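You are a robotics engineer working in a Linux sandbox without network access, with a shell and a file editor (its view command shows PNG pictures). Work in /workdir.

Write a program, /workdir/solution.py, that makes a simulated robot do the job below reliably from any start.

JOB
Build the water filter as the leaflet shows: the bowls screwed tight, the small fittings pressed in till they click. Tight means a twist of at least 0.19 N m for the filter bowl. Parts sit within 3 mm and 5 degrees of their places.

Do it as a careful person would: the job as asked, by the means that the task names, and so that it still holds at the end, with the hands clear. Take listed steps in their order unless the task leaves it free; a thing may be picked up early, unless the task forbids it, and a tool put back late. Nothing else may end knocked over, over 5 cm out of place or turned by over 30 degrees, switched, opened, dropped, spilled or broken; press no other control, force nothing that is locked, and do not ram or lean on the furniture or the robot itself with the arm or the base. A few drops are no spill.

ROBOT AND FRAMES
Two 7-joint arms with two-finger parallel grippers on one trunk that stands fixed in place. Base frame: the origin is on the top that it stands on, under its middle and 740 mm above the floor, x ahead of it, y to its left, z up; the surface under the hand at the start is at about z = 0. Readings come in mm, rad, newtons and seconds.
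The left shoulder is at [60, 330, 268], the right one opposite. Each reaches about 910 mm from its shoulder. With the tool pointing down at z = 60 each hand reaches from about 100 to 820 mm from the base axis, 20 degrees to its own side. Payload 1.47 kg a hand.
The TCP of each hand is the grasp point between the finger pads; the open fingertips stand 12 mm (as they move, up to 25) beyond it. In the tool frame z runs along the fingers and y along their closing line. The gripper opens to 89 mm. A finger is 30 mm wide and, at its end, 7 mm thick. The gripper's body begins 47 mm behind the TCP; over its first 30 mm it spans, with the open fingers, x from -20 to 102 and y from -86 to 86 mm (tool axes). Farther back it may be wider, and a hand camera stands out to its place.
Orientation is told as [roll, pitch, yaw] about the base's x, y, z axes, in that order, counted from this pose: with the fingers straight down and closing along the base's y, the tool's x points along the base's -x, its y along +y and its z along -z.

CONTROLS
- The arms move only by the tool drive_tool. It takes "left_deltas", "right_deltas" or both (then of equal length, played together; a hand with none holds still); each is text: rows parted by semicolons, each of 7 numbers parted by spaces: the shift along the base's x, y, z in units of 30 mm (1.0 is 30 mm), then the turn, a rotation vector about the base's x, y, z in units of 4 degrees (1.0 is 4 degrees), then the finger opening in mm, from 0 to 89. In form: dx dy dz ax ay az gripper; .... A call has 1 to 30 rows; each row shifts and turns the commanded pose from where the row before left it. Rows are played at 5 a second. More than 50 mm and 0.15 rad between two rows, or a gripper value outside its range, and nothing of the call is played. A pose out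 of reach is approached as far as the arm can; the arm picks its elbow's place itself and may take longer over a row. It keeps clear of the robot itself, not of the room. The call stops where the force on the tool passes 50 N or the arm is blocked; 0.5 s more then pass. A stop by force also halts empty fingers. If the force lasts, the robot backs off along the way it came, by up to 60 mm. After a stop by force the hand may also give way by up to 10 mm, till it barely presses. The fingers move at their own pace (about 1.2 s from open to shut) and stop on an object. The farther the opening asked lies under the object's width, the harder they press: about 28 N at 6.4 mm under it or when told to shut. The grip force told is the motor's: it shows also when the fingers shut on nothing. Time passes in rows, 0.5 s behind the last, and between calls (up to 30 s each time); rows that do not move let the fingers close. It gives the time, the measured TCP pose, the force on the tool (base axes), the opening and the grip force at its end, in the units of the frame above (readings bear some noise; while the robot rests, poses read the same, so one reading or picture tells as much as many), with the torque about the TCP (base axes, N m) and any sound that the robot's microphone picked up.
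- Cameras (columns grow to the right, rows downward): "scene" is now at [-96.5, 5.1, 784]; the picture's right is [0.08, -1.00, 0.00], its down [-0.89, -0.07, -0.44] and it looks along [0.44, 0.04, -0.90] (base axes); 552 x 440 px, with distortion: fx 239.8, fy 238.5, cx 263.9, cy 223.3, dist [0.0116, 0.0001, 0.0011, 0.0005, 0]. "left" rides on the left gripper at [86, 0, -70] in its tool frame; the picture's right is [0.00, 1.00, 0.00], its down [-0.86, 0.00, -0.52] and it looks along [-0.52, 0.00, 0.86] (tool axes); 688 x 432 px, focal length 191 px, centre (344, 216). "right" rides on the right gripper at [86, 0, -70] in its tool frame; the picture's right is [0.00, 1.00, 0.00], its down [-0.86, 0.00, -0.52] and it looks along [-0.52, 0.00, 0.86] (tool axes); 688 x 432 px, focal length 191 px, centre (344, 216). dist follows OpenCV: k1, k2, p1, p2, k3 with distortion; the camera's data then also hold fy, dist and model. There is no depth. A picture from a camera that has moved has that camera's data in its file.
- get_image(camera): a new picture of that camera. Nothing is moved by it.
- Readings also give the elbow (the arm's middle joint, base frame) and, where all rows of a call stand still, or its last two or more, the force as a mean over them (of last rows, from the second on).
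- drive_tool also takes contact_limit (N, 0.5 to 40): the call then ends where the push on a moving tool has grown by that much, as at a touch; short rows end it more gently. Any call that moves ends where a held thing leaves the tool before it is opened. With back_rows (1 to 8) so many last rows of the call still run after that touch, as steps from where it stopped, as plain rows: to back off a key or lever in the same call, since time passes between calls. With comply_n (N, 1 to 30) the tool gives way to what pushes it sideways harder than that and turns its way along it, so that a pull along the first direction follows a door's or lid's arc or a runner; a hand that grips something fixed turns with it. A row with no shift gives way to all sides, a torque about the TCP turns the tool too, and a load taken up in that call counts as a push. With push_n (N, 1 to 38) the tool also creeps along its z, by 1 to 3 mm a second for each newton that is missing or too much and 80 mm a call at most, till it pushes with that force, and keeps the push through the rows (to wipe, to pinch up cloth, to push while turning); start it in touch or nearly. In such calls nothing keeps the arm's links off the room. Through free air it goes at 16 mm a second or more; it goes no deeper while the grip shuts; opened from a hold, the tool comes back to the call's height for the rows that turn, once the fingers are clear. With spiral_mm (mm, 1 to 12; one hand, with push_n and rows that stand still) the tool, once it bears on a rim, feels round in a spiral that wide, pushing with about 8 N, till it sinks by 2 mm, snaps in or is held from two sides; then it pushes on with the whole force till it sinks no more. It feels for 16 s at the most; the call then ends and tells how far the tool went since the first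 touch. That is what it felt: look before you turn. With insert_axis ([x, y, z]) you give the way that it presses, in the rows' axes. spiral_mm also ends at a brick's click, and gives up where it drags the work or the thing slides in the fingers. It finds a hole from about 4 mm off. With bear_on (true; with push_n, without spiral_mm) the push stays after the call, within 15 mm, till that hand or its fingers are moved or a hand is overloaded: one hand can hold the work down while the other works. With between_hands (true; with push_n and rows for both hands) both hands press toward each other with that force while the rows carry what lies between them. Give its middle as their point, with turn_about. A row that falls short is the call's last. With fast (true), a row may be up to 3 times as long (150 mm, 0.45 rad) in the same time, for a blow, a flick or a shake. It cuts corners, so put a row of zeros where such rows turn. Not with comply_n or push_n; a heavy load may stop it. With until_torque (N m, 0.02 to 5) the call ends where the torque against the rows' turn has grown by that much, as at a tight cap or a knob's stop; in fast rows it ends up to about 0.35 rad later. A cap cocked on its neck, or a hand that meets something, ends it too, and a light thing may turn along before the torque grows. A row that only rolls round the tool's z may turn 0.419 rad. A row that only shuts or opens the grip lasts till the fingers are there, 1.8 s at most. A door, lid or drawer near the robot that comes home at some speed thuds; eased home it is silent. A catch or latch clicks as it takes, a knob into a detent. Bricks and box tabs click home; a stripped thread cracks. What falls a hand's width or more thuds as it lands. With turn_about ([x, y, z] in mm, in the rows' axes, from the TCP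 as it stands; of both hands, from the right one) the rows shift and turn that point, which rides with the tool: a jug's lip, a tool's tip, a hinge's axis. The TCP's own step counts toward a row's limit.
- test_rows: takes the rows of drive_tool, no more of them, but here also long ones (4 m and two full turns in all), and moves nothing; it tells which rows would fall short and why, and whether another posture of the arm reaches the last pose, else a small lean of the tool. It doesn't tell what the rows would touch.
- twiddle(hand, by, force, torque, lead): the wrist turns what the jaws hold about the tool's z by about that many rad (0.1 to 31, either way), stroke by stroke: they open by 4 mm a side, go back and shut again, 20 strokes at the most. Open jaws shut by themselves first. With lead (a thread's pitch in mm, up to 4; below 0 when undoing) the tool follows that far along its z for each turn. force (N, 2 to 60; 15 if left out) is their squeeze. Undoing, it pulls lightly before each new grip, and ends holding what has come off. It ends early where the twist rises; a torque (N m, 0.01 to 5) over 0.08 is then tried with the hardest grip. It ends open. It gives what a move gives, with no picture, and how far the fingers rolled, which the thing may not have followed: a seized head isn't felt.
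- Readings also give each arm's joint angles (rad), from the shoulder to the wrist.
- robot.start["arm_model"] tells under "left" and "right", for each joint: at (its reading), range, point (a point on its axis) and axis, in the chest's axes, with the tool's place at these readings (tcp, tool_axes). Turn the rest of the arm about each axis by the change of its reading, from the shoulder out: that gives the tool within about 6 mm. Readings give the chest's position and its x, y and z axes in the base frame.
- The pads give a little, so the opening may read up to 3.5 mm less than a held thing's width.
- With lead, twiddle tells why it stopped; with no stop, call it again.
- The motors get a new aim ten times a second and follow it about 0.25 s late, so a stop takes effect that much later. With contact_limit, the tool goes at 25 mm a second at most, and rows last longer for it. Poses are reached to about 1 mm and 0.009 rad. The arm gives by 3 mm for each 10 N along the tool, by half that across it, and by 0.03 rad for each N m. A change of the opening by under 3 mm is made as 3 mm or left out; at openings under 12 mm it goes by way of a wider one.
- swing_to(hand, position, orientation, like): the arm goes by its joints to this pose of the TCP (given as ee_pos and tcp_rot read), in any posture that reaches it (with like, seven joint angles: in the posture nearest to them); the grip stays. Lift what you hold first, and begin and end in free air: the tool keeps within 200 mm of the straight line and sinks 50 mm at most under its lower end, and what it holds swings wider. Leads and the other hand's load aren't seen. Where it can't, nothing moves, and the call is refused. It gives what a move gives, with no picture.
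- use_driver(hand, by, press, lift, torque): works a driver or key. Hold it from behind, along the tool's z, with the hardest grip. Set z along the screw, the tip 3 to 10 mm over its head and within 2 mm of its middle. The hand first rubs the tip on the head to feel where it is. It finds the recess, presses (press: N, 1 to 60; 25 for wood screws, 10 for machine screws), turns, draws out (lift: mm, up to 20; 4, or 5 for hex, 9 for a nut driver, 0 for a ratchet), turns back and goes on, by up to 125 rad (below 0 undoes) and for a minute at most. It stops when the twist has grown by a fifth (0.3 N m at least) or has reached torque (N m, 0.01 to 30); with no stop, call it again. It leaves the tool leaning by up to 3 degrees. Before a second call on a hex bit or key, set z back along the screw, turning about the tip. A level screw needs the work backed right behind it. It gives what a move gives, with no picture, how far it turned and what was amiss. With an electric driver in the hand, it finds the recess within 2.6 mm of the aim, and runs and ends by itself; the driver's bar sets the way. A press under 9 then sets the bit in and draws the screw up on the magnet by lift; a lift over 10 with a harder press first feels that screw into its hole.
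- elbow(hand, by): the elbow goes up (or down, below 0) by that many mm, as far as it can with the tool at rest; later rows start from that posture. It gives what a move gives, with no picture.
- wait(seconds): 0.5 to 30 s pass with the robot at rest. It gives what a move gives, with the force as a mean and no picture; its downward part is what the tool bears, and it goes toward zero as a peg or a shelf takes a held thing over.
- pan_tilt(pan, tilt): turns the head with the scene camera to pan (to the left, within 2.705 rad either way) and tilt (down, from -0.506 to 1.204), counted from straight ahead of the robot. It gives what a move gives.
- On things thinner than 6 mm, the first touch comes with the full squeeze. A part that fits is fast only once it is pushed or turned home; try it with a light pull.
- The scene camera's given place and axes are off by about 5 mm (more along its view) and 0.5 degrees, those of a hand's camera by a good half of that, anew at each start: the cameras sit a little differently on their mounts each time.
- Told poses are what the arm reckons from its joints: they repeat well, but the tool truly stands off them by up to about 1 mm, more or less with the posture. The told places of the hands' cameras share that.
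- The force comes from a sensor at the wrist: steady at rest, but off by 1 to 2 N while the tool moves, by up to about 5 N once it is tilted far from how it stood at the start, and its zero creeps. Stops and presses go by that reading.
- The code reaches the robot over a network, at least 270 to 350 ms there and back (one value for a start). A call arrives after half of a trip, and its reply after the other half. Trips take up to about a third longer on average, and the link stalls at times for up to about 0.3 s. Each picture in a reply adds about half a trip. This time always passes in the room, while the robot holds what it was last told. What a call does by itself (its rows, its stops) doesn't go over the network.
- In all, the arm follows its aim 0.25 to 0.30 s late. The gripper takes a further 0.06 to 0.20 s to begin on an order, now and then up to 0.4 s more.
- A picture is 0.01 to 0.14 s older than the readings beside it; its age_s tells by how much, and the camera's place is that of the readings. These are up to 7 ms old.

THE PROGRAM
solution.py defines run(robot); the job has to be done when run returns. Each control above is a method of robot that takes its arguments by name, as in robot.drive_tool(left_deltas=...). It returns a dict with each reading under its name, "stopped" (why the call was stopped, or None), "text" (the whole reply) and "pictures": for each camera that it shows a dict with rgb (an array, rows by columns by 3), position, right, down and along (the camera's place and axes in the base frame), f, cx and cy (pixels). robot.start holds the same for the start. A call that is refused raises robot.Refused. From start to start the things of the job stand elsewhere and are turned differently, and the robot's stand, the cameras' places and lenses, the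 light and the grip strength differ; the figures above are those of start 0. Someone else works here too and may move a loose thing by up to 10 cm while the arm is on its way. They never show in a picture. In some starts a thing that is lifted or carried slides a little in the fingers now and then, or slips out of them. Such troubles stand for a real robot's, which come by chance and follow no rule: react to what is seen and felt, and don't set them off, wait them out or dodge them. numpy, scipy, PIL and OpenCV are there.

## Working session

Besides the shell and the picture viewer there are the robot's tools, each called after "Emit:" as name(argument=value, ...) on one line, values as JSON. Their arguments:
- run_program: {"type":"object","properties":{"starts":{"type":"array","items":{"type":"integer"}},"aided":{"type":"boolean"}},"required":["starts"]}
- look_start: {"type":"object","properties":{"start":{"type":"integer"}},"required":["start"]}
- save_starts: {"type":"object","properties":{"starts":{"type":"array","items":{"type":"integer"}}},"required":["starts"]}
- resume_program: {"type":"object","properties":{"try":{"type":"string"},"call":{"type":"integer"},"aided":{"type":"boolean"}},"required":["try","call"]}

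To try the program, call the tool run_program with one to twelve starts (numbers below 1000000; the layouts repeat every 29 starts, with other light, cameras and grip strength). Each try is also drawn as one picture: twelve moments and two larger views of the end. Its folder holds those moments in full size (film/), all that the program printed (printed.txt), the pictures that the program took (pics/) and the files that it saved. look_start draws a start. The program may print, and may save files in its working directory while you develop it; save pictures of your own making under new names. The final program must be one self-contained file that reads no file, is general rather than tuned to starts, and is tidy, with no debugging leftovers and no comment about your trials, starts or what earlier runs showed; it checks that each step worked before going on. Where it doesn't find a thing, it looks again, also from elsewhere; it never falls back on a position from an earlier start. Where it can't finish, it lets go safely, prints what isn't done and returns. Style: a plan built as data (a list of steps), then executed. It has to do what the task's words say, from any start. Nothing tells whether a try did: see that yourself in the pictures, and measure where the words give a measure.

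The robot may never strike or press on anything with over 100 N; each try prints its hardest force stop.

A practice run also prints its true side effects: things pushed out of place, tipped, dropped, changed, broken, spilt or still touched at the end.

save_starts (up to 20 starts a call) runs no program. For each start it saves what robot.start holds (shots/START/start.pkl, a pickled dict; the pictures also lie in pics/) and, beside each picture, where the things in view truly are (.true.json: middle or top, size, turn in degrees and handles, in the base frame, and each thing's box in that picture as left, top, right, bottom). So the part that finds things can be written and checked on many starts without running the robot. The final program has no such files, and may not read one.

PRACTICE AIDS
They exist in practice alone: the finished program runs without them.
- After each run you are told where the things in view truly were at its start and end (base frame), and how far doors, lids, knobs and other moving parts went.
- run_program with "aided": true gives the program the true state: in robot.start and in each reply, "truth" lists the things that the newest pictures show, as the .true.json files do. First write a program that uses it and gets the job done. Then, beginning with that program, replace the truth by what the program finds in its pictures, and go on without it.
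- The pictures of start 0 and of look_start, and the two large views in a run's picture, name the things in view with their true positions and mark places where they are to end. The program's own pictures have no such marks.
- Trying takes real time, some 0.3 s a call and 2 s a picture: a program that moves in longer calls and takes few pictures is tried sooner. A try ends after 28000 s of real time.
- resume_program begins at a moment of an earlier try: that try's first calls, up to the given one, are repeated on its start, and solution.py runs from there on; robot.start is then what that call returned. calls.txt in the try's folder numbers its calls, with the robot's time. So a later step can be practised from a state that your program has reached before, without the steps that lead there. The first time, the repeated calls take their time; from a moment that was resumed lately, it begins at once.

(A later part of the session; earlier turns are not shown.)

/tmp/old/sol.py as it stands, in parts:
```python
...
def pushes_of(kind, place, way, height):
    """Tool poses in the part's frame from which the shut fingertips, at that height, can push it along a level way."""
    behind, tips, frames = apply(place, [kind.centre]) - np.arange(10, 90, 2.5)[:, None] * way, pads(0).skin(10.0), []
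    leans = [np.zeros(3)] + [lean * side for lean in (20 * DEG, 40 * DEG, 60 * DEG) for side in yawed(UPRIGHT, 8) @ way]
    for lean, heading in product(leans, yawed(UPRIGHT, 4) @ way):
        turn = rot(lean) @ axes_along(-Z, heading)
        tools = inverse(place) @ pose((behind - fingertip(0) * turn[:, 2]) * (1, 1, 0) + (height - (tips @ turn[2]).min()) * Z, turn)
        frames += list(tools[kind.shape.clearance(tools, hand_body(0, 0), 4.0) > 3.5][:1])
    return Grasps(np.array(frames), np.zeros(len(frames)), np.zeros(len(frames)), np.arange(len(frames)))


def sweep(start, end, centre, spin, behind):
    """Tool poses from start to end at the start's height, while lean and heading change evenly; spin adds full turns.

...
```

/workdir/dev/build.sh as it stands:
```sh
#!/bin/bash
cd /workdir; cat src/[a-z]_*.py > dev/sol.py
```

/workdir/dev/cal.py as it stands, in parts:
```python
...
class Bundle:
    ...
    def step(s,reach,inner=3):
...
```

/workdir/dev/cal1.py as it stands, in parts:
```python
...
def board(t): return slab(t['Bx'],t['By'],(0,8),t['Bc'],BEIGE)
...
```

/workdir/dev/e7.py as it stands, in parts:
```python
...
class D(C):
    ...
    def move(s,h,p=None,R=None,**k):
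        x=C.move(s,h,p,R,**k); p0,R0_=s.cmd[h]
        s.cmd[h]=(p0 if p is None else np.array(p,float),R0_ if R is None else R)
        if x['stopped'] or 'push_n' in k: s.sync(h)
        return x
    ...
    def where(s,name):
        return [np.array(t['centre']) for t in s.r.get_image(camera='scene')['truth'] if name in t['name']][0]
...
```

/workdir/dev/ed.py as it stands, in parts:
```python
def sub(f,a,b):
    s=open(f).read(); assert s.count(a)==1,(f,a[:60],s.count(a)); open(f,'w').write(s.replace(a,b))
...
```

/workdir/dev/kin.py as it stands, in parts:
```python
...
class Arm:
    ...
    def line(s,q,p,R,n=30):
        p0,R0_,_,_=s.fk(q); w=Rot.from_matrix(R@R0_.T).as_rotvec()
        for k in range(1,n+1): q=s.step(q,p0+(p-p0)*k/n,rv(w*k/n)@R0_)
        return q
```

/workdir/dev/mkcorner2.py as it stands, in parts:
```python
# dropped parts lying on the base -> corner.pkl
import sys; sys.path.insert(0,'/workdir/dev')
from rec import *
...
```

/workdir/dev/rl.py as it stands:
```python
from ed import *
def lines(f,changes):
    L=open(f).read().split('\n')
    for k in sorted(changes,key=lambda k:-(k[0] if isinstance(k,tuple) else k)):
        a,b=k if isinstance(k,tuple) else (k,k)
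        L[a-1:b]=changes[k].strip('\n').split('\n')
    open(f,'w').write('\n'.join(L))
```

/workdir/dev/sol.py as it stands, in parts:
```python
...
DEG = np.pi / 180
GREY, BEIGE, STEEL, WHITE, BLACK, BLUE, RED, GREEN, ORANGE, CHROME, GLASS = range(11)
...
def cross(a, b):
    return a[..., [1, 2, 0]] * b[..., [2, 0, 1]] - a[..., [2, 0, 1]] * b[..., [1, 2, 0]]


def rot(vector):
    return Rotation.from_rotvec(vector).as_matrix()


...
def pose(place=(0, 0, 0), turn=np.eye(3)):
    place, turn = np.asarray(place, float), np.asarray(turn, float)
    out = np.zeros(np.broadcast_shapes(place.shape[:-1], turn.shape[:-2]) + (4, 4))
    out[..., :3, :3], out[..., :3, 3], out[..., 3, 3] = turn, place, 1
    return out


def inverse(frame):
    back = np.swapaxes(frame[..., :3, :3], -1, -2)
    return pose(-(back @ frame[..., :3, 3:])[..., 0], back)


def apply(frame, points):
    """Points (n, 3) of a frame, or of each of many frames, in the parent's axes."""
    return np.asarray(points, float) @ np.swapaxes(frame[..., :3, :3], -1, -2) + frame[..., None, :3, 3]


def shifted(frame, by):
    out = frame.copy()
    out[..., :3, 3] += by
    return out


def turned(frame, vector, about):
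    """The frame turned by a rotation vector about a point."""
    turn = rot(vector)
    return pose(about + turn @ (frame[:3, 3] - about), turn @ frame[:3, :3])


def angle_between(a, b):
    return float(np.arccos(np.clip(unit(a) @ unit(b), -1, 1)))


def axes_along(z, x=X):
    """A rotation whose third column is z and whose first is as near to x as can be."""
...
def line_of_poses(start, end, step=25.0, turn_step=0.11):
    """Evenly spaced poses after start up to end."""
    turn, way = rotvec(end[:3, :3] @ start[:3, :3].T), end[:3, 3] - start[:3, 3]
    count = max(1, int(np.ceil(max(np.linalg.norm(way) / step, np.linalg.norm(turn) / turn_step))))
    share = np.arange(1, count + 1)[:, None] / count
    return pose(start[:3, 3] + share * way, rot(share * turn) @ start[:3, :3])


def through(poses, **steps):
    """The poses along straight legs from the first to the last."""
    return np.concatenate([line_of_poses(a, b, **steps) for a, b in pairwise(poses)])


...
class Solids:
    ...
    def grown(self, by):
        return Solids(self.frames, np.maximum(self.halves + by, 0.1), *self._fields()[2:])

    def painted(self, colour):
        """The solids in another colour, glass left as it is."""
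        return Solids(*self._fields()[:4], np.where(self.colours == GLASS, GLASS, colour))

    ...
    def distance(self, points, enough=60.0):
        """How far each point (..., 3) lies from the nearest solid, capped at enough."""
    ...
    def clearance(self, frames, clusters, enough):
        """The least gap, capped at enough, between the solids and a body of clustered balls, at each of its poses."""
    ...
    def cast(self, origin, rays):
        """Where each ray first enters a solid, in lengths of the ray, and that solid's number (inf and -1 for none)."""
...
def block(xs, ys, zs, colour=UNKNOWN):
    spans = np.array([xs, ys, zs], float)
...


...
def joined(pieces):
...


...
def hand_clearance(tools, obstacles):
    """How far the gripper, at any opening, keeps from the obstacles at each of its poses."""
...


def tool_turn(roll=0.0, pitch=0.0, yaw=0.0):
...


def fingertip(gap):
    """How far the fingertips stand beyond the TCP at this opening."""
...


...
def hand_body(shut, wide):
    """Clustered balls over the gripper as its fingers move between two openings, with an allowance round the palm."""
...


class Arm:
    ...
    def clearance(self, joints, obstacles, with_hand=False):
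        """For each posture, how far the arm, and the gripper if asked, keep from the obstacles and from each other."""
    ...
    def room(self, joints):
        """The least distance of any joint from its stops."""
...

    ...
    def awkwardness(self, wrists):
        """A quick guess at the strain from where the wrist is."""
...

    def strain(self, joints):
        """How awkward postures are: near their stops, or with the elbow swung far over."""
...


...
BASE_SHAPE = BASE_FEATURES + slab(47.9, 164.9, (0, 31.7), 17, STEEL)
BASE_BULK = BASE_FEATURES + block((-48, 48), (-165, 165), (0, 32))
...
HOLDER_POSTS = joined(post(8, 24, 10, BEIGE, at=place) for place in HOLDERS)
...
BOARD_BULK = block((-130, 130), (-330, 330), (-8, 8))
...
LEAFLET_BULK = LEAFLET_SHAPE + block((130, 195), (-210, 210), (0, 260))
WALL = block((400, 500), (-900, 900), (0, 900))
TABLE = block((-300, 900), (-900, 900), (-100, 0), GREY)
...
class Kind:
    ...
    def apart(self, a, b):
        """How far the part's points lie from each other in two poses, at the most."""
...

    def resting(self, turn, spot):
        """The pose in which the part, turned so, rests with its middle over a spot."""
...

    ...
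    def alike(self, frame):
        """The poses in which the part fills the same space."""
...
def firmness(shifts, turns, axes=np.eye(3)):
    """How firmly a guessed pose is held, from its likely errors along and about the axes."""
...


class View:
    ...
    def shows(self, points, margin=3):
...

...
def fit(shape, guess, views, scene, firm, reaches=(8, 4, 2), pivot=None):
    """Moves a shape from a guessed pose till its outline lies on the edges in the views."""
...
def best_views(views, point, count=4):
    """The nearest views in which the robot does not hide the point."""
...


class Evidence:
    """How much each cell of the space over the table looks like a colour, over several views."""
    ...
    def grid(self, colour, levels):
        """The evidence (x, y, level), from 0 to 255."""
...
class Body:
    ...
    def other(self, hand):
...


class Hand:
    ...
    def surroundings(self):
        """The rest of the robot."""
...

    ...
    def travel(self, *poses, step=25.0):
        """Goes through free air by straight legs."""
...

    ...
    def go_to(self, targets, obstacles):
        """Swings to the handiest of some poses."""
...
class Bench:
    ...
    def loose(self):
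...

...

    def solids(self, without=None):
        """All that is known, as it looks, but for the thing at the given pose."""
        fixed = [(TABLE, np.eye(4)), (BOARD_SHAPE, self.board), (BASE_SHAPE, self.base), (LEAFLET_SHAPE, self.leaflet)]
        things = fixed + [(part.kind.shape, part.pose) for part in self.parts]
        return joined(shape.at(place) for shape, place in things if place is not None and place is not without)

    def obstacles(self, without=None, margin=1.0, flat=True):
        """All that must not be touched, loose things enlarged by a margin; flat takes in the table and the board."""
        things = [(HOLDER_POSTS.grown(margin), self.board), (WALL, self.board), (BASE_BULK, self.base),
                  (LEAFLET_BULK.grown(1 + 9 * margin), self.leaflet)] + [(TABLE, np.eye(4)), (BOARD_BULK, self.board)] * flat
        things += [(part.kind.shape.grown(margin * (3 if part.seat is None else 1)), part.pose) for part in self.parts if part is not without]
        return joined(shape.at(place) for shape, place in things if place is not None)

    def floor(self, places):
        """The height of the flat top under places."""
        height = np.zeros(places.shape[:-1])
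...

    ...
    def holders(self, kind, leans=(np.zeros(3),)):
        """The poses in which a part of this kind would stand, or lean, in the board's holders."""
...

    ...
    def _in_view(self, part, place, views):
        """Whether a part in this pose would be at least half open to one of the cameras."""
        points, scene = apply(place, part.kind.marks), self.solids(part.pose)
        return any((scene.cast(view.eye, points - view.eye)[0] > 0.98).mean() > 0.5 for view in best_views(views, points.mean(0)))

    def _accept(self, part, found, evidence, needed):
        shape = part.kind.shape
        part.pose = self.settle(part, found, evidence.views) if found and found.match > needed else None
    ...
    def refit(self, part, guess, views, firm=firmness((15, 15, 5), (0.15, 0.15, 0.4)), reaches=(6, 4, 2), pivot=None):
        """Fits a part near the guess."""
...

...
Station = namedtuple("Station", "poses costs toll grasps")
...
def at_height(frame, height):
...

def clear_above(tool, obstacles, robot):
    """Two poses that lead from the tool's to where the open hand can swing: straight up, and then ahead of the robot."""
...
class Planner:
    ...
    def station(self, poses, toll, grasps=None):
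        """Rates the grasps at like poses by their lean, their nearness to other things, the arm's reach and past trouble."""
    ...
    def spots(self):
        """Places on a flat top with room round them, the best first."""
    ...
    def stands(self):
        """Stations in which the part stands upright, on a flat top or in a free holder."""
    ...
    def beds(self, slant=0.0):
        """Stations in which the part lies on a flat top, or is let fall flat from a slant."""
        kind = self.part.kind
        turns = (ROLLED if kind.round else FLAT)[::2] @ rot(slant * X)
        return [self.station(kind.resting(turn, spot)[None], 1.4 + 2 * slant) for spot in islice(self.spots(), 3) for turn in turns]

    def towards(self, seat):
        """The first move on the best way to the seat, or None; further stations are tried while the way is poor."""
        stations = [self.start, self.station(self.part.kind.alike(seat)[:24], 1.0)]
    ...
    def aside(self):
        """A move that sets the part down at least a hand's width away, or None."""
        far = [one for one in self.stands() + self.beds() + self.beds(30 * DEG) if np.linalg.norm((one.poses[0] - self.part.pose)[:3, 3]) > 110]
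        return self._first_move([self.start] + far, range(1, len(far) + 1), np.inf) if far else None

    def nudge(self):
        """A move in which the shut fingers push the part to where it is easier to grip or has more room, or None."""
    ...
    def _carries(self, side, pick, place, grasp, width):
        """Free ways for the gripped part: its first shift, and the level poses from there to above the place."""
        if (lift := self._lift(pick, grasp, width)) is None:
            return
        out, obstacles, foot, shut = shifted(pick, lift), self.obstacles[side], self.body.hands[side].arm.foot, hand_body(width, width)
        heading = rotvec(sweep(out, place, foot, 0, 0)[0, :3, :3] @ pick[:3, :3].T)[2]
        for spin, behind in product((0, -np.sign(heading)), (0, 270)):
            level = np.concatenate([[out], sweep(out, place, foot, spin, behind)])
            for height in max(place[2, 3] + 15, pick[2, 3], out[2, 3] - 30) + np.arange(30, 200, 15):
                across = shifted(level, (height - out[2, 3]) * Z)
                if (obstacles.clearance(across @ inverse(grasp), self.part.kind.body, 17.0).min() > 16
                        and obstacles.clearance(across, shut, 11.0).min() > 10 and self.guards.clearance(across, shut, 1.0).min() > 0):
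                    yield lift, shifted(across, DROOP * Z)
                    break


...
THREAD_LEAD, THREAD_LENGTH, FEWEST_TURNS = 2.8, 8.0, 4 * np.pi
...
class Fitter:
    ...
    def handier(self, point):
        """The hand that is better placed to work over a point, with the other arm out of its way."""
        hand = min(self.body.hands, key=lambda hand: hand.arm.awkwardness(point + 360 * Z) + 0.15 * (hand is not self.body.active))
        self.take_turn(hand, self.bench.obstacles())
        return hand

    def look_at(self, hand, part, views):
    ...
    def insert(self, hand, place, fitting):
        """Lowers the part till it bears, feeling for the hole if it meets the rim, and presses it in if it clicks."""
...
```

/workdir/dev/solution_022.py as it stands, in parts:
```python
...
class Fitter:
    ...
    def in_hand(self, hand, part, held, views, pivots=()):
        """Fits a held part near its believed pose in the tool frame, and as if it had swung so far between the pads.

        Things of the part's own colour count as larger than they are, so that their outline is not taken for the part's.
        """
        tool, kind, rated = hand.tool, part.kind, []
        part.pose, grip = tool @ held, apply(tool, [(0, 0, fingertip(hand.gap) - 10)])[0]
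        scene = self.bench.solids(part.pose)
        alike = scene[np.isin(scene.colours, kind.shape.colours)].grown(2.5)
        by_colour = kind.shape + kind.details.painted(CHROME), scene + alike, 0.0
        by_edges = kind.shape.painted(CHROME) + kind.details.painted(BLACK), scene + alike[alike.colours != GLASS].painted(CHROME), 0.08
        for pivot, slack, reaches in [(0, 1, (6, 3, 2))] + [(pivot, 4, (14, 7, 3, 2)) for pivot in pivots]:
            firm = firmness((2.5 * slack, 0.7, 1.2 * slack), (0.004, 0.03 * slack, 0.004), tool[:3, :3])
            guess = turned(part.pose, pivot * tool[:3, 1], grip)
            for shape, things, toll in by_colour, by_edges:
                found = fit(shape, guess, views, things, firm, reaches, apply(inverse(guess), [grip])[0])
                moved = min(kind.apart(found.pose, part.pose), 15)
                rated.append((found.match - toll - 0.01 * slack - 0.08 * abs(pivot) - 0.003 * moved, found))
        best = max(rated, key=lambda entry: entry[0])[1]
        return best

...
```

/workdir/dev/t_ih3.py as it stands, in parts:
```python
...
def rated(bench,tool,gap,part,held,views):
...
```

```bash
cd /workdir; cat -n src/h_work.py | tail -n +231; cat -n src/i_job.py
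```

```text
   231	            before, place = place, goal @ inverse(seen)
   232	            if -place[2, 2] < np.cos(MOST_LEAN + 8 * DEG) or self.roomiest(part, goal, place, move.width) is None:
   233	                raise Trouble(f"the {part.name} sits in the fingers so that they would not fit in")
   234	            over = shifted(place, (entry + 9) * Z)
   235	            height = max(hand.tool[2, 3], over[2, 3])
   236	            hand.travel(at_height(over, height), at_height(over, min(height, over[2, 3] + 20)), step=15)
   237	            wary = bool(hand.creep(over, limit=6.0, step=5.0))
   238	            if not wary and before is not None and np.linalg.norm((place - before)[:3, 3]) < 2.5:
   239	                return place, seen
   240	        raise Trouble(f"the {part.name} does not keep still in the fingers")
   241	
   242	    def insert(self, hand, place, fitting):
   243	        """Lowers the part till it bears, feeling for the hole if it meets the rim, and presses it in if it clicks."""
   244	        def height():
   245	            return hand.tool[2, 3] - place[2, 3]
   246	
   247	        self.body.sounds.clear()
   248	        if fitting.entry > fitting.rim:
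   249	            hand.creep(shifted(place, (fitting.rim + 6) * Z), limit=5.0, step=5.0)
   250	        bears = hand.creep(shifted(place, -(12 if fitting.rim else 25) * Z), limit=9.0 if fitting.rim else 4.0)
   251	        note("down", hand=hand, place=place)
   252	        if not bears or not fitting.rim:
   253	            return bool(bears)
   254	        if height() > max(fitting.rim - 7, 3):
   255	            hand.drive([hand.tool], push_n=9, spiral_mm=4, insert_axis=[0, 0, -1])
   256	            note("spiral", hand=hand, place=place)
   257	        if height() < -5 or np.linalg.norm((hand.tool - place)[:2, 3]) > 10:
   258	            return False
   259	        return self.press(hand, place, fitting) if fitting.clicks else height() < max(fitting.rim - 7, 3)
   260	
   261	    def press(self, hand, place, fitting):
   262	        """Presses a part that has found its hole straight down, and harder if need be; tells whether it has clicked."""
   263	        for limit in (25.0, 36.0):
   264	            height = hand.tool[2, 3] - place[2, 3]
   265	            if self.body.sounds[-1:] != ["snap"] and height < fitting.rim - 5:
   266	                hand.creep(shifted(hand.tool, -(max(height, 0) + 0.5 * limit + 4) * Z), limit=limit, step=1.5)
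   267	                note("press", hand=hand, place=place)
   268	        return self.body.sounds[-1:] == ["snap"]
   269	
   270	    def let_go(self, part, hand, width):
   271	        hand.grip(self.roomiest(part, part.pose, hand.tool, width) or width + 4)
   272	        self.withdraw(hand, stand_off(hand.tool, part.kind.shape.at(part.pose), width, self.body.guards))
   273	
   274	    def withdraw(self, hand, by_way_of):
   275	        """Takes an empty hand to a pose near by and from there straight up into free air."""
   276	        hand.creep(by_way_of, shifted(by_way_of, 20 * Z), limit=10.0, step=5.0)
   277	        hand.travel(*clear_above(by_way_of, self.bench.obstacles(), hand.surroundings()))
   278	
   279	    def put_back(self, part, move, start):
   280	        """Takes the held part back along its way and sets it down where it was."""
   281	        hand, pick, height = move.hand, start @ move.grasp, move.across[0, 2, 3]
   282	        if np.linalg.norm((hand.tool - pick)[:3, 3]) > np.linalg.norm(move.lift) + 4:
   283	            nearest = np.abs(move.across - at_height(hand.tool, height)).sum((1, 2)).argmin()
   284	            hand.creep(shifted(hand.tool, 15 * Z), limit=12.0, step=4.0)
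   285	            hand.travel(at_height(hand.tool, height), *move.across[nearest::-1], at_height(shifted(pick, move.lift), height))
   286	            hand.creep(shifted(pick, move.lift + 4 * Z), step=5.0)
   287	        hand.creep(pick, shifted(pick, -5 * Z))
   288	        part.pose = start
   289	        self.let_go(part, hand, move.width)
   290	
   291	    def carry_out(self, part, move, fitting):
   292	        """Takes a part to the move's goal; where it will not go in there, it is put back."""
   293	        hand, start, blamed = move.hand, move.start, move.start
   294	        try:
   295	            start = self.reach_for(part, move)
   296	            held = self.pick_up(part, move, start)
   297	            part.clicked, part.screwed, part.doubted = False, 0.0, []
   298	            hand.travel(*move.across)
   299	            blamed = move.goal
   300	            for attempt in range(3):
   301	                place, held = self.line_up(part, move, held, fitting.entry, attempt > 0)
   302	                if self.insert(hand, place, fitting):
   303	                    break
   304	                hand.creep(at_height(hand.tool, place[2, 3] + fitting.entry + 25), limit=20.0, step=4.0)
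   305	            else:
   306	                raise Trouble(f"the {part.name} does not go in")
   307	        except Trouble:
   308	            hand.failures.append(blamed @ move.grasp)
   309	            if hand.loaded:
   310	                part.pose = None
   311	                part.doubted.append(start)
   312	                self.put_back(part, move, start)
   313	            raise
   314	        drift = (hand.tool - place)[:3, 3] * (1, 1, 0)
   315	        if fitting.clicks and np.linalg.norm(drift) > 3.5:
   316	            self.bench.put_base(shifted(self.bench.base, drift))
   317	        part.pose = (shifted(place, drift) if fitting.clicks else hand.tool) @ held
   318	        self.let_go(part, hand, move.width)
   319	        part.clicked = self.body.sounds[-1:] == ["snap"]
   320	
   321	    def push_aside(self, part, move):
   322	        """Pushes a part with the shut fingers; where it ends up has to be seen."""
   323	        hand = move.hand
   324	        hand.failures.append(move.start @ move.grasp)
   325	        part.cornered.append(move.start)
   326	        way = (move.goal - self.reach_for(part, move))[:3, 3] * (1, 1, 0)
   327	        hand.creep(shifted(hand.tool, way), limit=8.0, step=4.0)
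   328	        self.withdraw(hand, stand_off(shifted(hand.tool, -5 * unit(way)), Solids(), 0, self.body.guards))
   329	        part.pose, self.in_doubt = None, True
   330	
   331	    def confirm(self, part, seat, fitting):
   332	        """Makes sure that a part that has just been let go is in its seat, and notes where the base now stands."""
   333	        bench, view = self.bench, self.body.active.look()
   334	        part.pose = bench.base @ seat
   335	        base = fit(BASE_SHAPE, bench.base, [view], bench.solids(bench.base), firmness((3, 3, 0.05), (0.0005, 0.0005, 0.006)), (10, 5, 2), seat[:3, 3])
   336	        note("sight", found=base, known=bench.base, goal=part.pose)
   337	        if base.match > 0.45 and base.seen > 80:
   338	            bench.put_base(base.pose)
   339	            part.pose = bench.base @ seat
   340	        found = bench.refit(part, part.pose, [view], firmness((1.5, 1.5, 2), (0.01, 0.01, 0.1)), (6, 4, 2))
   341	        note("confirm", part=part, found=found, before=part.pose, view=view)
   342	        if found.seen >= 25 and found.match < 0.55 * part.kind.sure:
   343	            part.pose = None
   344	            raise Trouble(f"the {part.name} has not stayed in its place")
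   345	        if fitting.clicks and not part.clicked:
   346	            raise Trouble(f"the {part.name} has not clicked in")
   347	
   348	    def screw_tight(self, part):
   349	        """Turns a bowl down its thread, stroke by stroke, till it is tight; where it jams early, it is turned back once."""
   350	        hand, width = self.over_the_top(part), BOWL.holds[0].width
   351	        firm = tight = eased = False
   352	        for _ in range(14):
   353	            hand.grip(width + 13)
   354	            hand.drive(self.stroke(hand, part, 0.28))
   355	            self.body.call("wait", seconds=0.5)
   356	            idle, twist = hand.force, hand.moment[2]
   357	            hand.grip(0)
   358	            if abs(hand.gap - width) > 4.5:
   359	                raise Trouble("the bowl is not between the fingers")
   360	            hand.drive([shifted(hand.tool, 0.3 * (hand.force - idle) * (1, 1, 0))])
   361	            first = hand.joints[6]
   362	            if not firm:
   363	                firm = "torque" in hand.drive(self.stroke(hand, part, -0.14), until_torque=0.08)
   364	            while firm and len(rows := self.stroke(hand, part, -0.012)[:30]) > 10:
   365	                if stop := hand.drive(rows, until_torque=max(0.4 - abs(hand.moment[2] - twist), 0.05)):
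   366	                    tight = "torque" in stop
   367	                    break
   368	                firm = abs(hand.moment[2] - twist) > 0.08
   369	            part.screwed += abs(hand.joints[6] - first)
   370	            note("stroke", hand=hand, turn=part.screwed, firm=firm)
   371	            if tight and part.screwed < FEWEST_TURNS and not eased:
   372	                first, firm, tight, eased = hand.joints[6], False, False, True
   373	                hand.drive(self.stroke(hand, part, 0.14))
   374	                part.screwed -= abs(hand.joints[6] - first)
   375	            if tight:
   376	                break
   377	        hand.grip(width + 13)
   378	        self.withdraw(hand, hand.tool)
   379	        if not tight or part.screwed < FEWEST_TURNS:
   380	            raise Trouble("the bowl does not screw home")
   381	
   382	    def stroke(self, hand, part, step):
   383	        """The poses by which the hand can roll about the vertical in such steps; going clockwise it follows the thread."""
   384	        angles = np.arange(1, min(6.2 / abs(step), 60))[:, None] * step
   385	        poses = pose(hand.tool[:3, 3] + np.minimum(angles, 0) * THREAD_LEAD / (2 * np.pi) * Z, rot(angles * Z) @ hand.tool[:3, :3])
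   386	        passed = hand.arm.follow(hand.joints[None], poses)[0][0]
   387	        obstacles = self.bench.obstacles(part) + hand.surroundings()
   388	        free = (hand.arm.room(passed) > min(0.15, hand.arm.room(hand.joints) - 0.002)) & (hand.arm.clearance(passed, obstacles) > 8)
   389	        free &= obstacles.clearance(poses[:len(passed)], hand_body(56.0, 69.0), 2.0) > 1
   390	        return poses[:np.argmin(np.r_[free, False])]
   391	
   392	    def over_the_top(self, part):
   393	        """Sets the open fingers of the handier hand round the top of a bowl, and gives that hand."""
   394	        bench, grasp = self.bench, pose((0, 0, 79 + fingertip(56.0)), TOOL_DOWN)
   395	        hand = self.handier(part.pose[:3, 3])
   396	        hand.go_to(shifted(BOWL.alike(part.pose)[::3] @ grasp, 80 * Z), bench.obstacles() + hand.surroundings())
   397	        view = hand.look()
   398	        found = bench.refit(part, part.pose, [view], firmness((3, 3, 3), (0.03, 0.03, 0.01)), (8, 4, 2))
   399	        note("top", part=part, found=found, before=part.pose, view=view)
   400	        top = pose(apply(found.pose, [grasp[:3, 3]])[0], axes_along(-Z, hand.tool[:3, 0]))
   401	        hand.opening = 72.0
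   402	        hand.travel(shifted(top, 35 * Z), step=8)
   403	        if hand.creep(top, limit=5.0, step=4.0):
   404	            raise Trouble("the fingers met something above the bowl")
   405	        return hand
   406	
   407	    def press_spout(self, part):
   408	        """Takes the spout by its bend, so that the flat pads turn it to its heading, stands it upright and presses it in."""
   409	        bench, width = self.bench, SPOUT.holds[0].width
   410	        hand, seat = self.handier(part.pose[:3, 3]), pose((*SPOUT_SOCKET, 34))
   411	        grasps = pose((-12, 0, 109 + fingertip(width)), yawed(TOOL_DOWN, 2))
   412	        hand.go_to(shifted(bench.base @ seat @ grasps, 70 * Z), bench.obstacles() + hand.surroundings())
   413	        home = self.sight(bench.base @ seat, hand.look())
   414	        place = max(home @ grasps, key=lambda tool: tool[:3, 0] @ hand.tool[:3, 0])
   415	        leaning = turned(place, -SOCKET_PLAY * (not part.clicked) * home[:3, 1], home[:3, 3])
   416	        hand.grip(50)
   417	        hand.travel(shifted(leaning, 35 * Z), step=8)
   418	        if hand.creep(shifted(leaning, 1.5 * Z), limit=5.0, step=4.0):
   419	            raise Trouble("the fingers met something above the spout")
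   420	        self.body.sounds[:] = ["snap"] * part.clicked
   421	        hand.grip(0)
   422	        hand.creep(shifted(place, 1.5 * Z), limit=5.0)
   423	        note("squeeze", hand=hand, place=place)
   424	        flat = abs(hand.gap - width) < 1.8
   425	        if flat:
   426	            self.press(hand, place, IN_A_SOCKET)
   427	        hand.grip(30)
   428	        self.withdraw(hand, hand.tool)
   429	        part.clicked = flat and self.body.sounds[-1:] == ["snap"]
   430	        self.confirm(part, seat, IN_A_SOCKET)
   431	
   432	    def recover(self):
   433	        """Frees the working hand after trouble; what is known is in doubt till the table has been looked over."""
   434	        self.in_doubt, hand, obstacles = True, self.body.active, self.bench.obstacles()
   435	        with suppress(Trouble):
   436	            if hand.holding:
   437	                hand.grip(hand.gap + 10)
   438	            if hand.tool[2, 3] < 200:
   439	                back = shifted(hand.tool, -35 * hand.tool[:3, 2])
   440	                free = obstacles.clearance(back[None], hand_body(hand.opening, hand.opening), 1.0) > 0
   441	                self.withdraw(hand, back if free else hand.tool)
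   442	
   443	    def stand_clear(self):
   444	        for hand in sorted(self.body.hands, key=lambda hand: hand is not self.body.active):
   445	            with suppress(Trouble):
   446	                self.take_turn(hand, self.bench.obstacles())
   447	                hand.park(self.bench.obstacles())
     1	
     2	
     3	# ---------------------------------------------------------------------------------------------------- the job
     4	
     5	# The leaflet's steps; those that share a stage may be taken in any order. Places are in the frame of the filter's base.
     6	Step = namedtuple("Step", "stage name kind place fitting finish", defaults=[None])
     7	PLAN = [
     8	    Step(1, "black cartridge", CARTRIDGES[BLACK], (*SEATS[BLACK], 44), ON_A_PEG),
     9	    Step(1, "white cartridge", CARTRIDGES[WHITE], (*SEATS[WHITE], 44), ON_A_PEG),
    10	    Step(1, "orange cartridge", CARTRIDGES[ORANGE], (*SEATS[ORANGE], 44), ON_A_PEG),
    11	    Step(2, "middle bowl", BOWL, (*SEATS[BLACK], 40), ON_A_THREAD, Fitter.screw_tight),
    12	    Step(3, "left bowl", BOWL, (*SEATS[WHITE], 40), ON_A_THREAD, Fitter.screw_tight),
    13	    Step(4, "right bowl", BOWL, (*SEATS[ORANGE], 40), ON_A_THREAD, Fitter.screw_tight),
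    14	    Step(5, "flush stopper", STOPPER, (*RED_SOCKET, 34), IN_A_SOCKET),
    15	    Step(6, "inlet elbow", ELBOW, (*BLUE_SOCKET, 34), IN_A_SOCKET),
    16	    Step(7, "flow knob", KNOB, (*KNOB_SHAFT, 38), ON_A_SHAFT),
    17	    Step(8, "spout", SPOUT, (*SPOUT_SOCKET, 34), IN_A_HOLE, Fitter.press_spout),
    18	]
    19	SEARCH_ORDER = (BOWL, CARTRIDGES[ORANGE], KNOB, STOPPER, ELBOW, CARTRIDGES[BLACK], CARTRIDGES[WHITE], SPOUT)
    20	TURNS_PER_STEP, TURNS_PER_IMPASSE = 40, 8
    21	
    22	
    23	def still_open(bench, steps):
    24	    return [step for step in steps if not any(part.kind is step.kind and part.seat is not None
    25	                                              and np.allclose(part.seat[:2, 3], step.place[:2]) for part in bench.parts)]
    26	
    27	
    28	def next_move(fitter, choices):
    29	    """The move that brings one of the choices (step, part, seat) nearer, if need be by setting a part aside."""
    30	    body, bench = fitter.body, fitter.bench
    31	    for margin, (step, part, seat) in product((1.0, 0.0), choices):
    32	        for other in bench.leaning_on(part):
    33	            if move := Planner(body, bench, other, margin).aside():
    34	                return step, other, move
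    35	        if move := Planner(body, bench, part, margin).towards(seat):
    36	            return step, part, move
    37	    step, part, seat = choices[0]
    38	    others = [other for other in bench.loose() if other is not part and other.pose is not None]
    39	    at_seat, at_part = ([other for other in others if other.kind.shape.at(other.pose).distance(point, 100.0) < 70]
    40	                        for point in (seat[:3, 3], apply(part.pose, [part.kind.middle])[0]))
    41	    for other in at_seat + [part] + at_part:
    42	        planner = Planner(body, bench, other, 0.0)
    43	        if move := planner.aside() or planner.nudge():
    44	            return step, other, move
    45	    raise Impasse(f"no way to take the {part.name} was found")
    46	
    47	
    48	def advance(fitter, steps):
    49	    """Makes one move for one of the steps."""
    50	    bench = fitter.bench
    51	    for part in bench.loose():
    52	        if part.kind is steps[0].kind is SPOUT and part.pose is not None:
    53	            fitter.inspect(part)
    54	    choices = [(step, part, bench.base @ pose(step.place)) for step in steps
    55	               for part in bench.loose() if part.kind is step.kind and part.pose is not None]
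    56	    if not choices:
    57	        raise Impasse(f"the {steps[0].name} was not found")
    58	    choices.sort(key=lambda choice: (steps.index(choice[0]), np.linalg.norm((choice[1].pose - choice[2])[:3, 3])))
    59	    step, part, seat = choices[0]
    60	    if not part.stands_at(seat) or (step.fitting.clicks and not part.clicked):
    61	        step, part, move = next_move(fitter, choices)
    62	        final = np.linalg.norm(move.goal[:3, 3] - apply(bench.base, [step.place])) < 1
    63	        note("move", part=part, move=move, final=final)
    64	        if not move.width:
    65	            return fitter.push_aside(part, move)
    66	        fitter.carry_out(part, move, step.fitting if final else IN_A_HOLE if bench.in_holder(move.goal) else ON_A_TOP)
    67	        if not final:
    68	            fitter.recheck(part, move.hand.look())
    69	            return
    70	        fitter.confirm(part, pose(step.place), step.fitting)
    71	    if step.finish:
    72	        step.finish(fitter, part)
    73	    part.seat = pose(step.place - THREAD_LENGTH * (step.kind is BOWL) * Z)
    74	    bench.put_base(bench.base)
    75	
    76	
    77	def work_through(fitter, plan):
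    78	    """Works at the first stage with open steps till all are done or the turns for a stage are used up."""
    79	    turns = Counter(step.stage for step in plan * TURNS_PER_STEP)
    80	    while (steps := still_open(fitter.bench, plan)) and turns[stage := steps[0].stage] > 0:
    81	        turns[stage] -= 1
    82	        try:
    83	            note("state", fitter=fitter)
    84	            if fitter.in_doubt:
    85	                fitter.survey()
    86	            else:
    87	                advance(fitter, [step for step in steps if step.stage == stage])
    88	        except (Trouble, ValueError) as trouble:
    89	            turns[stage] -= TURNS_PER_IMPASSE * isinstance(trouble, (Impasse, ValueError))
    90	            print(f"Trying again: {trouble}.")
    91	            note("trouble", text=str(trouble))
    92	            fitter.recover()
    93	
    94	
    95	def run(robot):
    96	    parts = [Part("bowl" if step.kind is BOWL else step.name, step.kind) for step in PLAN]
    97	    fitter = Fitter(robot, sorted(parts, key=lambda part: SEARCH_ORDER.index(part.kind)))
    98	    note("begin", fitter=fitter)
    99	    work_through(fitter, PLAN)
   100	    fitter.stand_clear()
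   101	    missing = [step.name for step in still_open(fitter.bench, PLAN)]
   102	    print(f"Not done: {', '.join(missing)}." if missing else "The filter is built.")
   103	    note("end", fitter=fitter)
```

```bash
cd /workdir; for f in src/f_bench.py src/g_plan.py src/h_work.py src/i_job.py; do echo $f; awk 'length($0)>120 && $0 !~ /^ *note\(/ {printf "%d(%d) ", NR, length($0)} END {print ""}' $f; done; cat dev/ed.py; ls /tmp/before_format.py /tmp/src_before
```

```text
src/f_bench.py
10(125) 44(135) 46(126) 63(125) 64(142) 82(121) 113(124) 117(126) 123(125) 124(139) 143(125) 152(140) 159(128) 187(130) 205(125) 215(134) 
src/g_plan.py
27(151) 36(135) 43(121) 52(121) 53(133) 54(125) 69(122) 70(143) 80(121) 81(125) 91(147) 97(122) 123(125) 137(127) 151(146) 163(134) 164(132) 170(132) 183(144) 189(127) 194(128) 204(143) 211(125) 231(137) 255(121) 261(130) 262(133) 272(126) 280(122) 285(138) 296(135) 303(135) 
src/h_work.py
9(138) 68(139) 76(131) 85(139) 125(139) 137(152) 138(145) 143(121) 180(121) 187(136) 190(122) 192(132) 202(122) 285(125) 335(150) 349(124) 383(123) 385(131) 388(132) 408(125) 
src/i_job.py
25(121) 
def sub(f,a,b):
    s=open(f).read(); assert s.count(a)==1,(f,a[:60],s.count(a)); open(f,'w').write(s.replace(a,b))
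def between(f,a,b,new):
    s=open(f).read(); i=s.index(a); j=s.index(b,i) if b else len(s); open(f,'w').write(s[:i]+new+s[j:])
A,B,C,D,E,F,G,H,I=['/workdir/src/'+n+'.py' for n in 'a_geom b_robot c_parts d_vision e_motion f_bench g_plan h_work i_job'.split()]
/tmp/before_format.py

/tmp/src_before:
a_geom.py
b_robot.py
c_parts.py
d_vision.py
e_motion.py
f_bench.py
g_plan.py
h_work.py
i_job.py
```

```bash
cd /workdir; cat > /tmp/fmt2.py <<'EOF'
import sys; sys.path.insert(0,'/workdir/dev')
from rl import *
lines(F,{
10:'''    """A part: its pose if known, its pose in the base's frame once it is mounted, and what has been learnt of it."""''',
(44,46):'''
        askew = [other for other in self.loose() if other is not part and other.pose is not None
                 and other.kind.round and 0.04 < abs(other.pose[2, 2]) < 0.9]
        prop = part.kind.shape.at(part.pose)
        return [other for other in askew if prop.distance(apply(other.pose, other.kind.skin)).min() < 4]
''',
(62,64):'''
        things = [(HOLDER_POSTS.grown(margin), self.board), (WALL, self.board), (BASE_BULK, self.base),
                  (LEAFLET_BULK.grown(1 + 9 * margin), self.leaflet)]
        things += [(TABLE, np.eye(4)), (BOARD_BULK, self.board)] * flat
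        things += [(part.kind.shape.grown(margin * (3 if part.seat is None else 1)), part.pose)
                   for part in self.parts if part is not without]
''',
(81,82):'''
        elif self.board is not None:
            near = (np.abs((places - self.board[:2, 3]) @ self.board[:2, :2]) < (405, 590)).all(-1)
        else:
            near = True
''',
113:'''
        if abs(drop) < 5 and np.abs(tilt).max() < 7.9 * DEG:
            return shifted(turned(frame, tilt, centre), -drop * Z)
        return None
''',
117:'''
        views = evidence.views
        mounted = joined(part.kind.shape.at(part.seat) for part in self.parts if part.seat is not None)
''',
(123,124):'''
        beige = (evidence.grid(BEIGE, [2])[..., 2] > 110).astype(np.uint8)
        outlines = cv2.findContours(cv2.morphologyEx(beige, cv2.MORPH_OPEN, np.ones((5, 5))), cv2.RETR_EXTERNAL, 2)[0]
        patches = [Evidence.CORNER[:2] + line[:, 0, ::-1] * Evidence.CELL[:2] for line in outlines]
''',
143:'''        """Finds the loose parts: first those still where they were, then the others, then any that has come off."""''',
152:'''
            exposed = part.seat is not None and tuple(part.seat[:2, 3]) not in covered
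            if exposed and self.refit(part, part.pose, evidence.views).match < 0.3:
''',
159:'''        others = self.parts_besides(part)''',
187:'''
        return any((scene.cast(view.eye, points - view.eye)[0] > 0.98).mean() > 0.5
                   for view in best_views(views, points.mean(0)))
''',
205:'''
            scenery = scene + view.robot
            if facing > 0.4 and view.shows(face).all() and scenery.cast(view.eye, face - view.eye)[0].min() > 1:
''',
215:'''
        pivot = part.kind.middle if pivot is None else pivot
        return fit(part.kind.shape, guess, views, self.solids(part.pose), firm, reaches, pivot)
''',
})
sub(F,'''    def solids(self, without=None):''','''    def parts_besides(self, part):
        others = [other for other in self.parts if other is not part and other.pose is not None]
        return joined(other.kind.shape.at(other.pose) for other in others)

    def solids(self, without=None):''')
lines(G,{
27:'''
        acrosses = hold.depth - np.array([1.6, 3.2, 5, 7, 9.3, 12, -3, -7])
        if abs(np.sin(lean)) < 0.1:
            acrosses = np.r_[hold.depth - 1.6, hold.depth - 4, 15]
''',
36:'''
        costs = (0.9 * (1 - np.minimum(covered / min(length, 28), 1)) + 0.03 * (15 - deepest)
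                 + 3 * np.exp(-deepest / 2.5) + lever / 150)
''',
43:'''
        blind = turn[:, 0] @ hold.blind > 0
        found += [(frames[k], hold.width, costs[k] + hold.toll + 2 * blind, group) for k in kept]
''',
(52,54):'''
        turn = rot(lean) @ axes_along(-Z, heading)
        behind = centre + aside * side - np.arange(10, 90, 2.5)[:, None] * way
        places = (behind - fingertip(0) * turn[:, 2]) * (1, 1, 0) + (height - (tips @ turn[2]).min()) * Z
        tools = inverse(place) @ pose(places, turn)
        free = kind.shape.clearance(tools, hand_body(0, 0), 4.0) > 3.5
        found += [(tool, 0.0, abs(aside) / 3) for tool in tools[free][:1]]
''',
(69,70):'''
    level = centre[:2] + np.hstack([arc.real, arc.imag]) + behind * turns[:, :2, 2]
    places, turning = np.hstack([level, start[2, 3] + 0 * share]), abs(heading) + np.linalg.norm(leans[1] - leans[0])
    pace = np.maximum(np.linalg.norm(np.diff(places, axis=0), axis=1) / 25, turning / 240 / 0.115)
''',
(80,81):'''
    """Two poses that lead from the tool's to where the open hand can swing: straight up, then ahead of the robot."""
    shifts = product(range(0, 120, 20), [0], range(60, 270, 15))
    shifts = np.array(sorted(shifts, key=lambda shift: 2 * shift[0] + shift[2]))
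''',
(89,91):'''
    obstacles, hand = shape + guards.grown(1), hand_body(width + 10, width + 10)
    for back in (0, 15, 25, 35, 45, 60, 80):
        place = shifted(tool, -back * tool[:3, 2])
        if obstacles.clearance(line_of_poses(place, shifted(place, 100 * Z), 5), hand, 1.0).min() > 0:
''',
97:'''    """Tool poses from which the camera sees much of the points, from other sides than the eyes do; the best first."""''',
123:'''        """Rates the grasps at like poses by their lean, the room round them, the arm's reach and past trouble."""''',
137:'''
            fits = (room > 8) & (hand_clearance(tools, parked) > 13)
            own[free] += np.where(fits, np.exp(-np.maximum(room, 0) / 25), np.inf)
''',
151:'''
        far = np.linalg.norm(spots - self.part.pose[:3, 3], axis=1)
        worth = gaps - 0.05 * far - 0.2 * np.abs(spots[:, 0] - 340) - 0.05 * np.abs(spots[:, 1])
''',
(163,164):'''
        others = self.bench.parts_besides(self.part)
        return [self.station(kind.alike(one), 1.4) for one in self.bench.holders(kind)
                if others.distance(one[:3, 3] + 20 * Z) > 25]
''',
170:'''
        return [self.station(kind.resting(turn, spot)[None], 1.4 + 2 * slant)
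                for spot in islice(self.spots(), 3) for turn in turns]
''',
183:'''
        far = [one for one in self.stands() + self.beds() + self.beds(30 * DEG)
               if np.linalg.norm((one.poses[0] - self.part.pose)[:3, 3]) > 110]
''',
189:'''
        walls = bench.obstacles(self.part, 0.0, flat=False) + self.body.frame.grown(-4)
        centre = apply(place, [kind.centre])[0]
        level = max(bench.floor(centre), apply(place, kind.skin)[:, 2].min() + 2)
''',
194:'''            climbs = bench.floor(centre + 1.4 * steps * way) > level''',
204:'''
                    effort -= walls.distance(centre + steps[k] * way, 100.0) / 50
                    rated.append((effort, Station(place[None], costs, 0.0, pushes), end))
''',
211:'''        """Works out the cheapest chain of moves from the first station to one of the ends, learning from failures."""''',
231:'''
        idle = np.array([[hand is not self.body.active] for hand in self.body.hands])
        totals = source.costs.min(2) + target.costs.min(2) + 0.2 * idle
''',
(253,255):'''
        robot = self.body.frame + self.parked[side]
        (above, hover), leave = (clear_above(tool, self.things + kind.shape.at(at), robot)
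                                 for tool, at in ((before, start), (after, goal)))
        arriving, leaving = [hover, above, before, pick], [place, after, *leave]
        legs = np.concatenate([through(arriving, step=12), through(leaving, step=12)])
''',
(261,262):'''
        ways = self._carries(side, pick, place, grasp, width) if width else [(np.zeros(3), np.array([pick, place]))]
        for lift, across in ways:
            path = through([*arriving, shifted(pick, lift), *across, *leaving], step=30, turn_step=0.14)
''',
272:'''
                far = np.abs(starts[fine] - hand.joints).sum(1)
                effort = arm.strain(passed).max(1) + 2 * np.exp(-gaps / 15) + 0.03 * far
''',
280:'''        """The gripped part's first shift: straight up or, beside something tall, back along the fingers; or None."""''',
285:'''
            out = shifted(pick, lift)
            away, up = through([pick, out], step=8), through([out, shifted(pick, lift + 90 * Z)], step=15)
''',
296:'''
        out, shut = shifted(pick, lift), hand_body(width, width)
        obstacles, foot = self.obstacles[side], self.body.hands[side].arm.foot
''',
303:'''
                        and obstacles.clearance(across, shut, 11.0).min() > 10
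                        and self.guards.clearance(across, shut, 1.0).min() > 0):
''',
})
lines(H,{
9:'''
UNSEEN = (block((-300, 900), (-900, 900), (-50, 180)) + block((520, 900), (-900, 900), (0, 290))
          + block((650, 900), (-900, 900), (0, 900)))
''',
68:'''
                tool = pose((x, hand.side * y, 250), tool_turn(yaw=hand.side * heading * DEG))
                hand.go_to([tool], UNSEEN + known + hand.surroundings())
''',
76:'''
        hand = min(self.body.hands,
                   key=lambda hand: hand.arm.awkwardness(point + 360 * Z) + 0.15 * (hand is not self.body.active))
''',
85:'''
        reached = np.isfinite(hand.arm.awkwardness(tools[:, :3, 3] - 270 * tools[:, :3, 2]))
        tools = tools[(hand_clearance(tools, obstacles) > 25) & reached]
''',
125:'''
            unchecked = other is not part and other.pose is not None and not other.missed
            if unchecked and np.linalg.norm((other.pose - part.pose)[:3, 3]) < 220:
''',
(136,138):'''
        obstacles = self.bench.obstacles(part, 0.0, flat=False), self.bench.obstacles(part, 0.0), self.body.guards
        for play, needed in ((16, 3.0), (12, 2.0), (9, 0.8), (7, 0.0), (4, -0.5)):
            aside, below, robot = (one.clearance(poses, hand_body(width, width + play), 4.0).min() for one in obstacles)
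            if aside > needed and below > -1.5 and robot > 2 * needed - 5:
''',
143:'''        """Sets the open fingers round the part, looking twice on the way; gives its pose as the move means it."""''',
180:'''        Things of the part's colour count as larger than they are, so that their outline is not taken for the part's.''',
187:'''
        by_edges = (kind.shape.painted(CHROME) + kind.details.painted(BLACK),
                    scene + alike[alike.colours != GLASS].painted(CHROME), 0.08)
''',
190:'''
            slide = slip.slide * cross(closing, cross(closing, Z))
            guess = shifted(turned(part.pose, slip.swing * closing, grip), slide)
''',
192:'''
            moved = min(kind.apart(found.pose, part.pose), 15)
            swung = min(angle_between(found.pose[:3, 2], part.pose[:3, 2]), 0.33)
''',
(202,203):'''
        firm = firmness((3, 3, 0.7), (0.002, 0.002, 0.01))
        found = fit(shape, known, [view], bench.solids(known), firm, (12, 6, 3, 2), (inverse(known) @ goal)[:3, 3])
''',
285:'''
            back = at_height(hand.tool, height), *move.across[nearest::-1], at_height(shifted(pick, move.lift), height)
            hand.travel(*back)
''',
335:'''
        firm = firmness((3, 3, 0.05), (0.0005, 0.0005, 0.006))
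        base = fit(BASE_SHAPE, bench.base, [view], bench.solids(bench.base), firm, (10, 5, 2), seat[:3, 3])
''',
349:'''        """Turns a bowl down its thread, stroke by stroke, till it is tight; if it jams early, it is eased once."""''',
383:'''        """The poses by which the hand can roll about the vertical in such steps; clockwise it follows the thread."""''',
385:'''
        sunk = np.minimum(angles, 0) * THREAD_LEAD / (2 * np.pi) * Z
        poses = pose(hand.tool[:3, 3] + sunk, rot(angles * Z) @ hand.tool[:3, :3])
''',
388:'''
        free = hand.arm.room(passed) > min(0.15, hand.arm.room(hand.joints) - 0.002)
        free &= hand.arm.clearance(passed, obstacles) > 8
''',
408:'''        """Takes the spout by its bend, so that the flat pads turn it to its heading, rights it and presses it in."""''',
})
lines(I,{(24,25):'''
    mounted = [part for part in bench.parts if part.seat is not None]
    return [step for step in steps
            if not any(part.kind is step.kind and np.allclose(part.seat[:2, 3], step.place[:2]) for part in mounted)]
'''})
EOF
python3 /tmp/fmt2.py; for f in src/*.py; do awk -v f=$f 'length($0)>120 && $0 !~ /^ *note\(/ {print f":"NR": "length($0)" "$0}' $f; done; bash dev/build.sh; python3 -c "import ast;ast.parse(open('dev/sol.py').read())"; python3 -m pyflakes dev/sol.py 2>&1 | head
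```

```text
python3.13: No module named pyflakes
```

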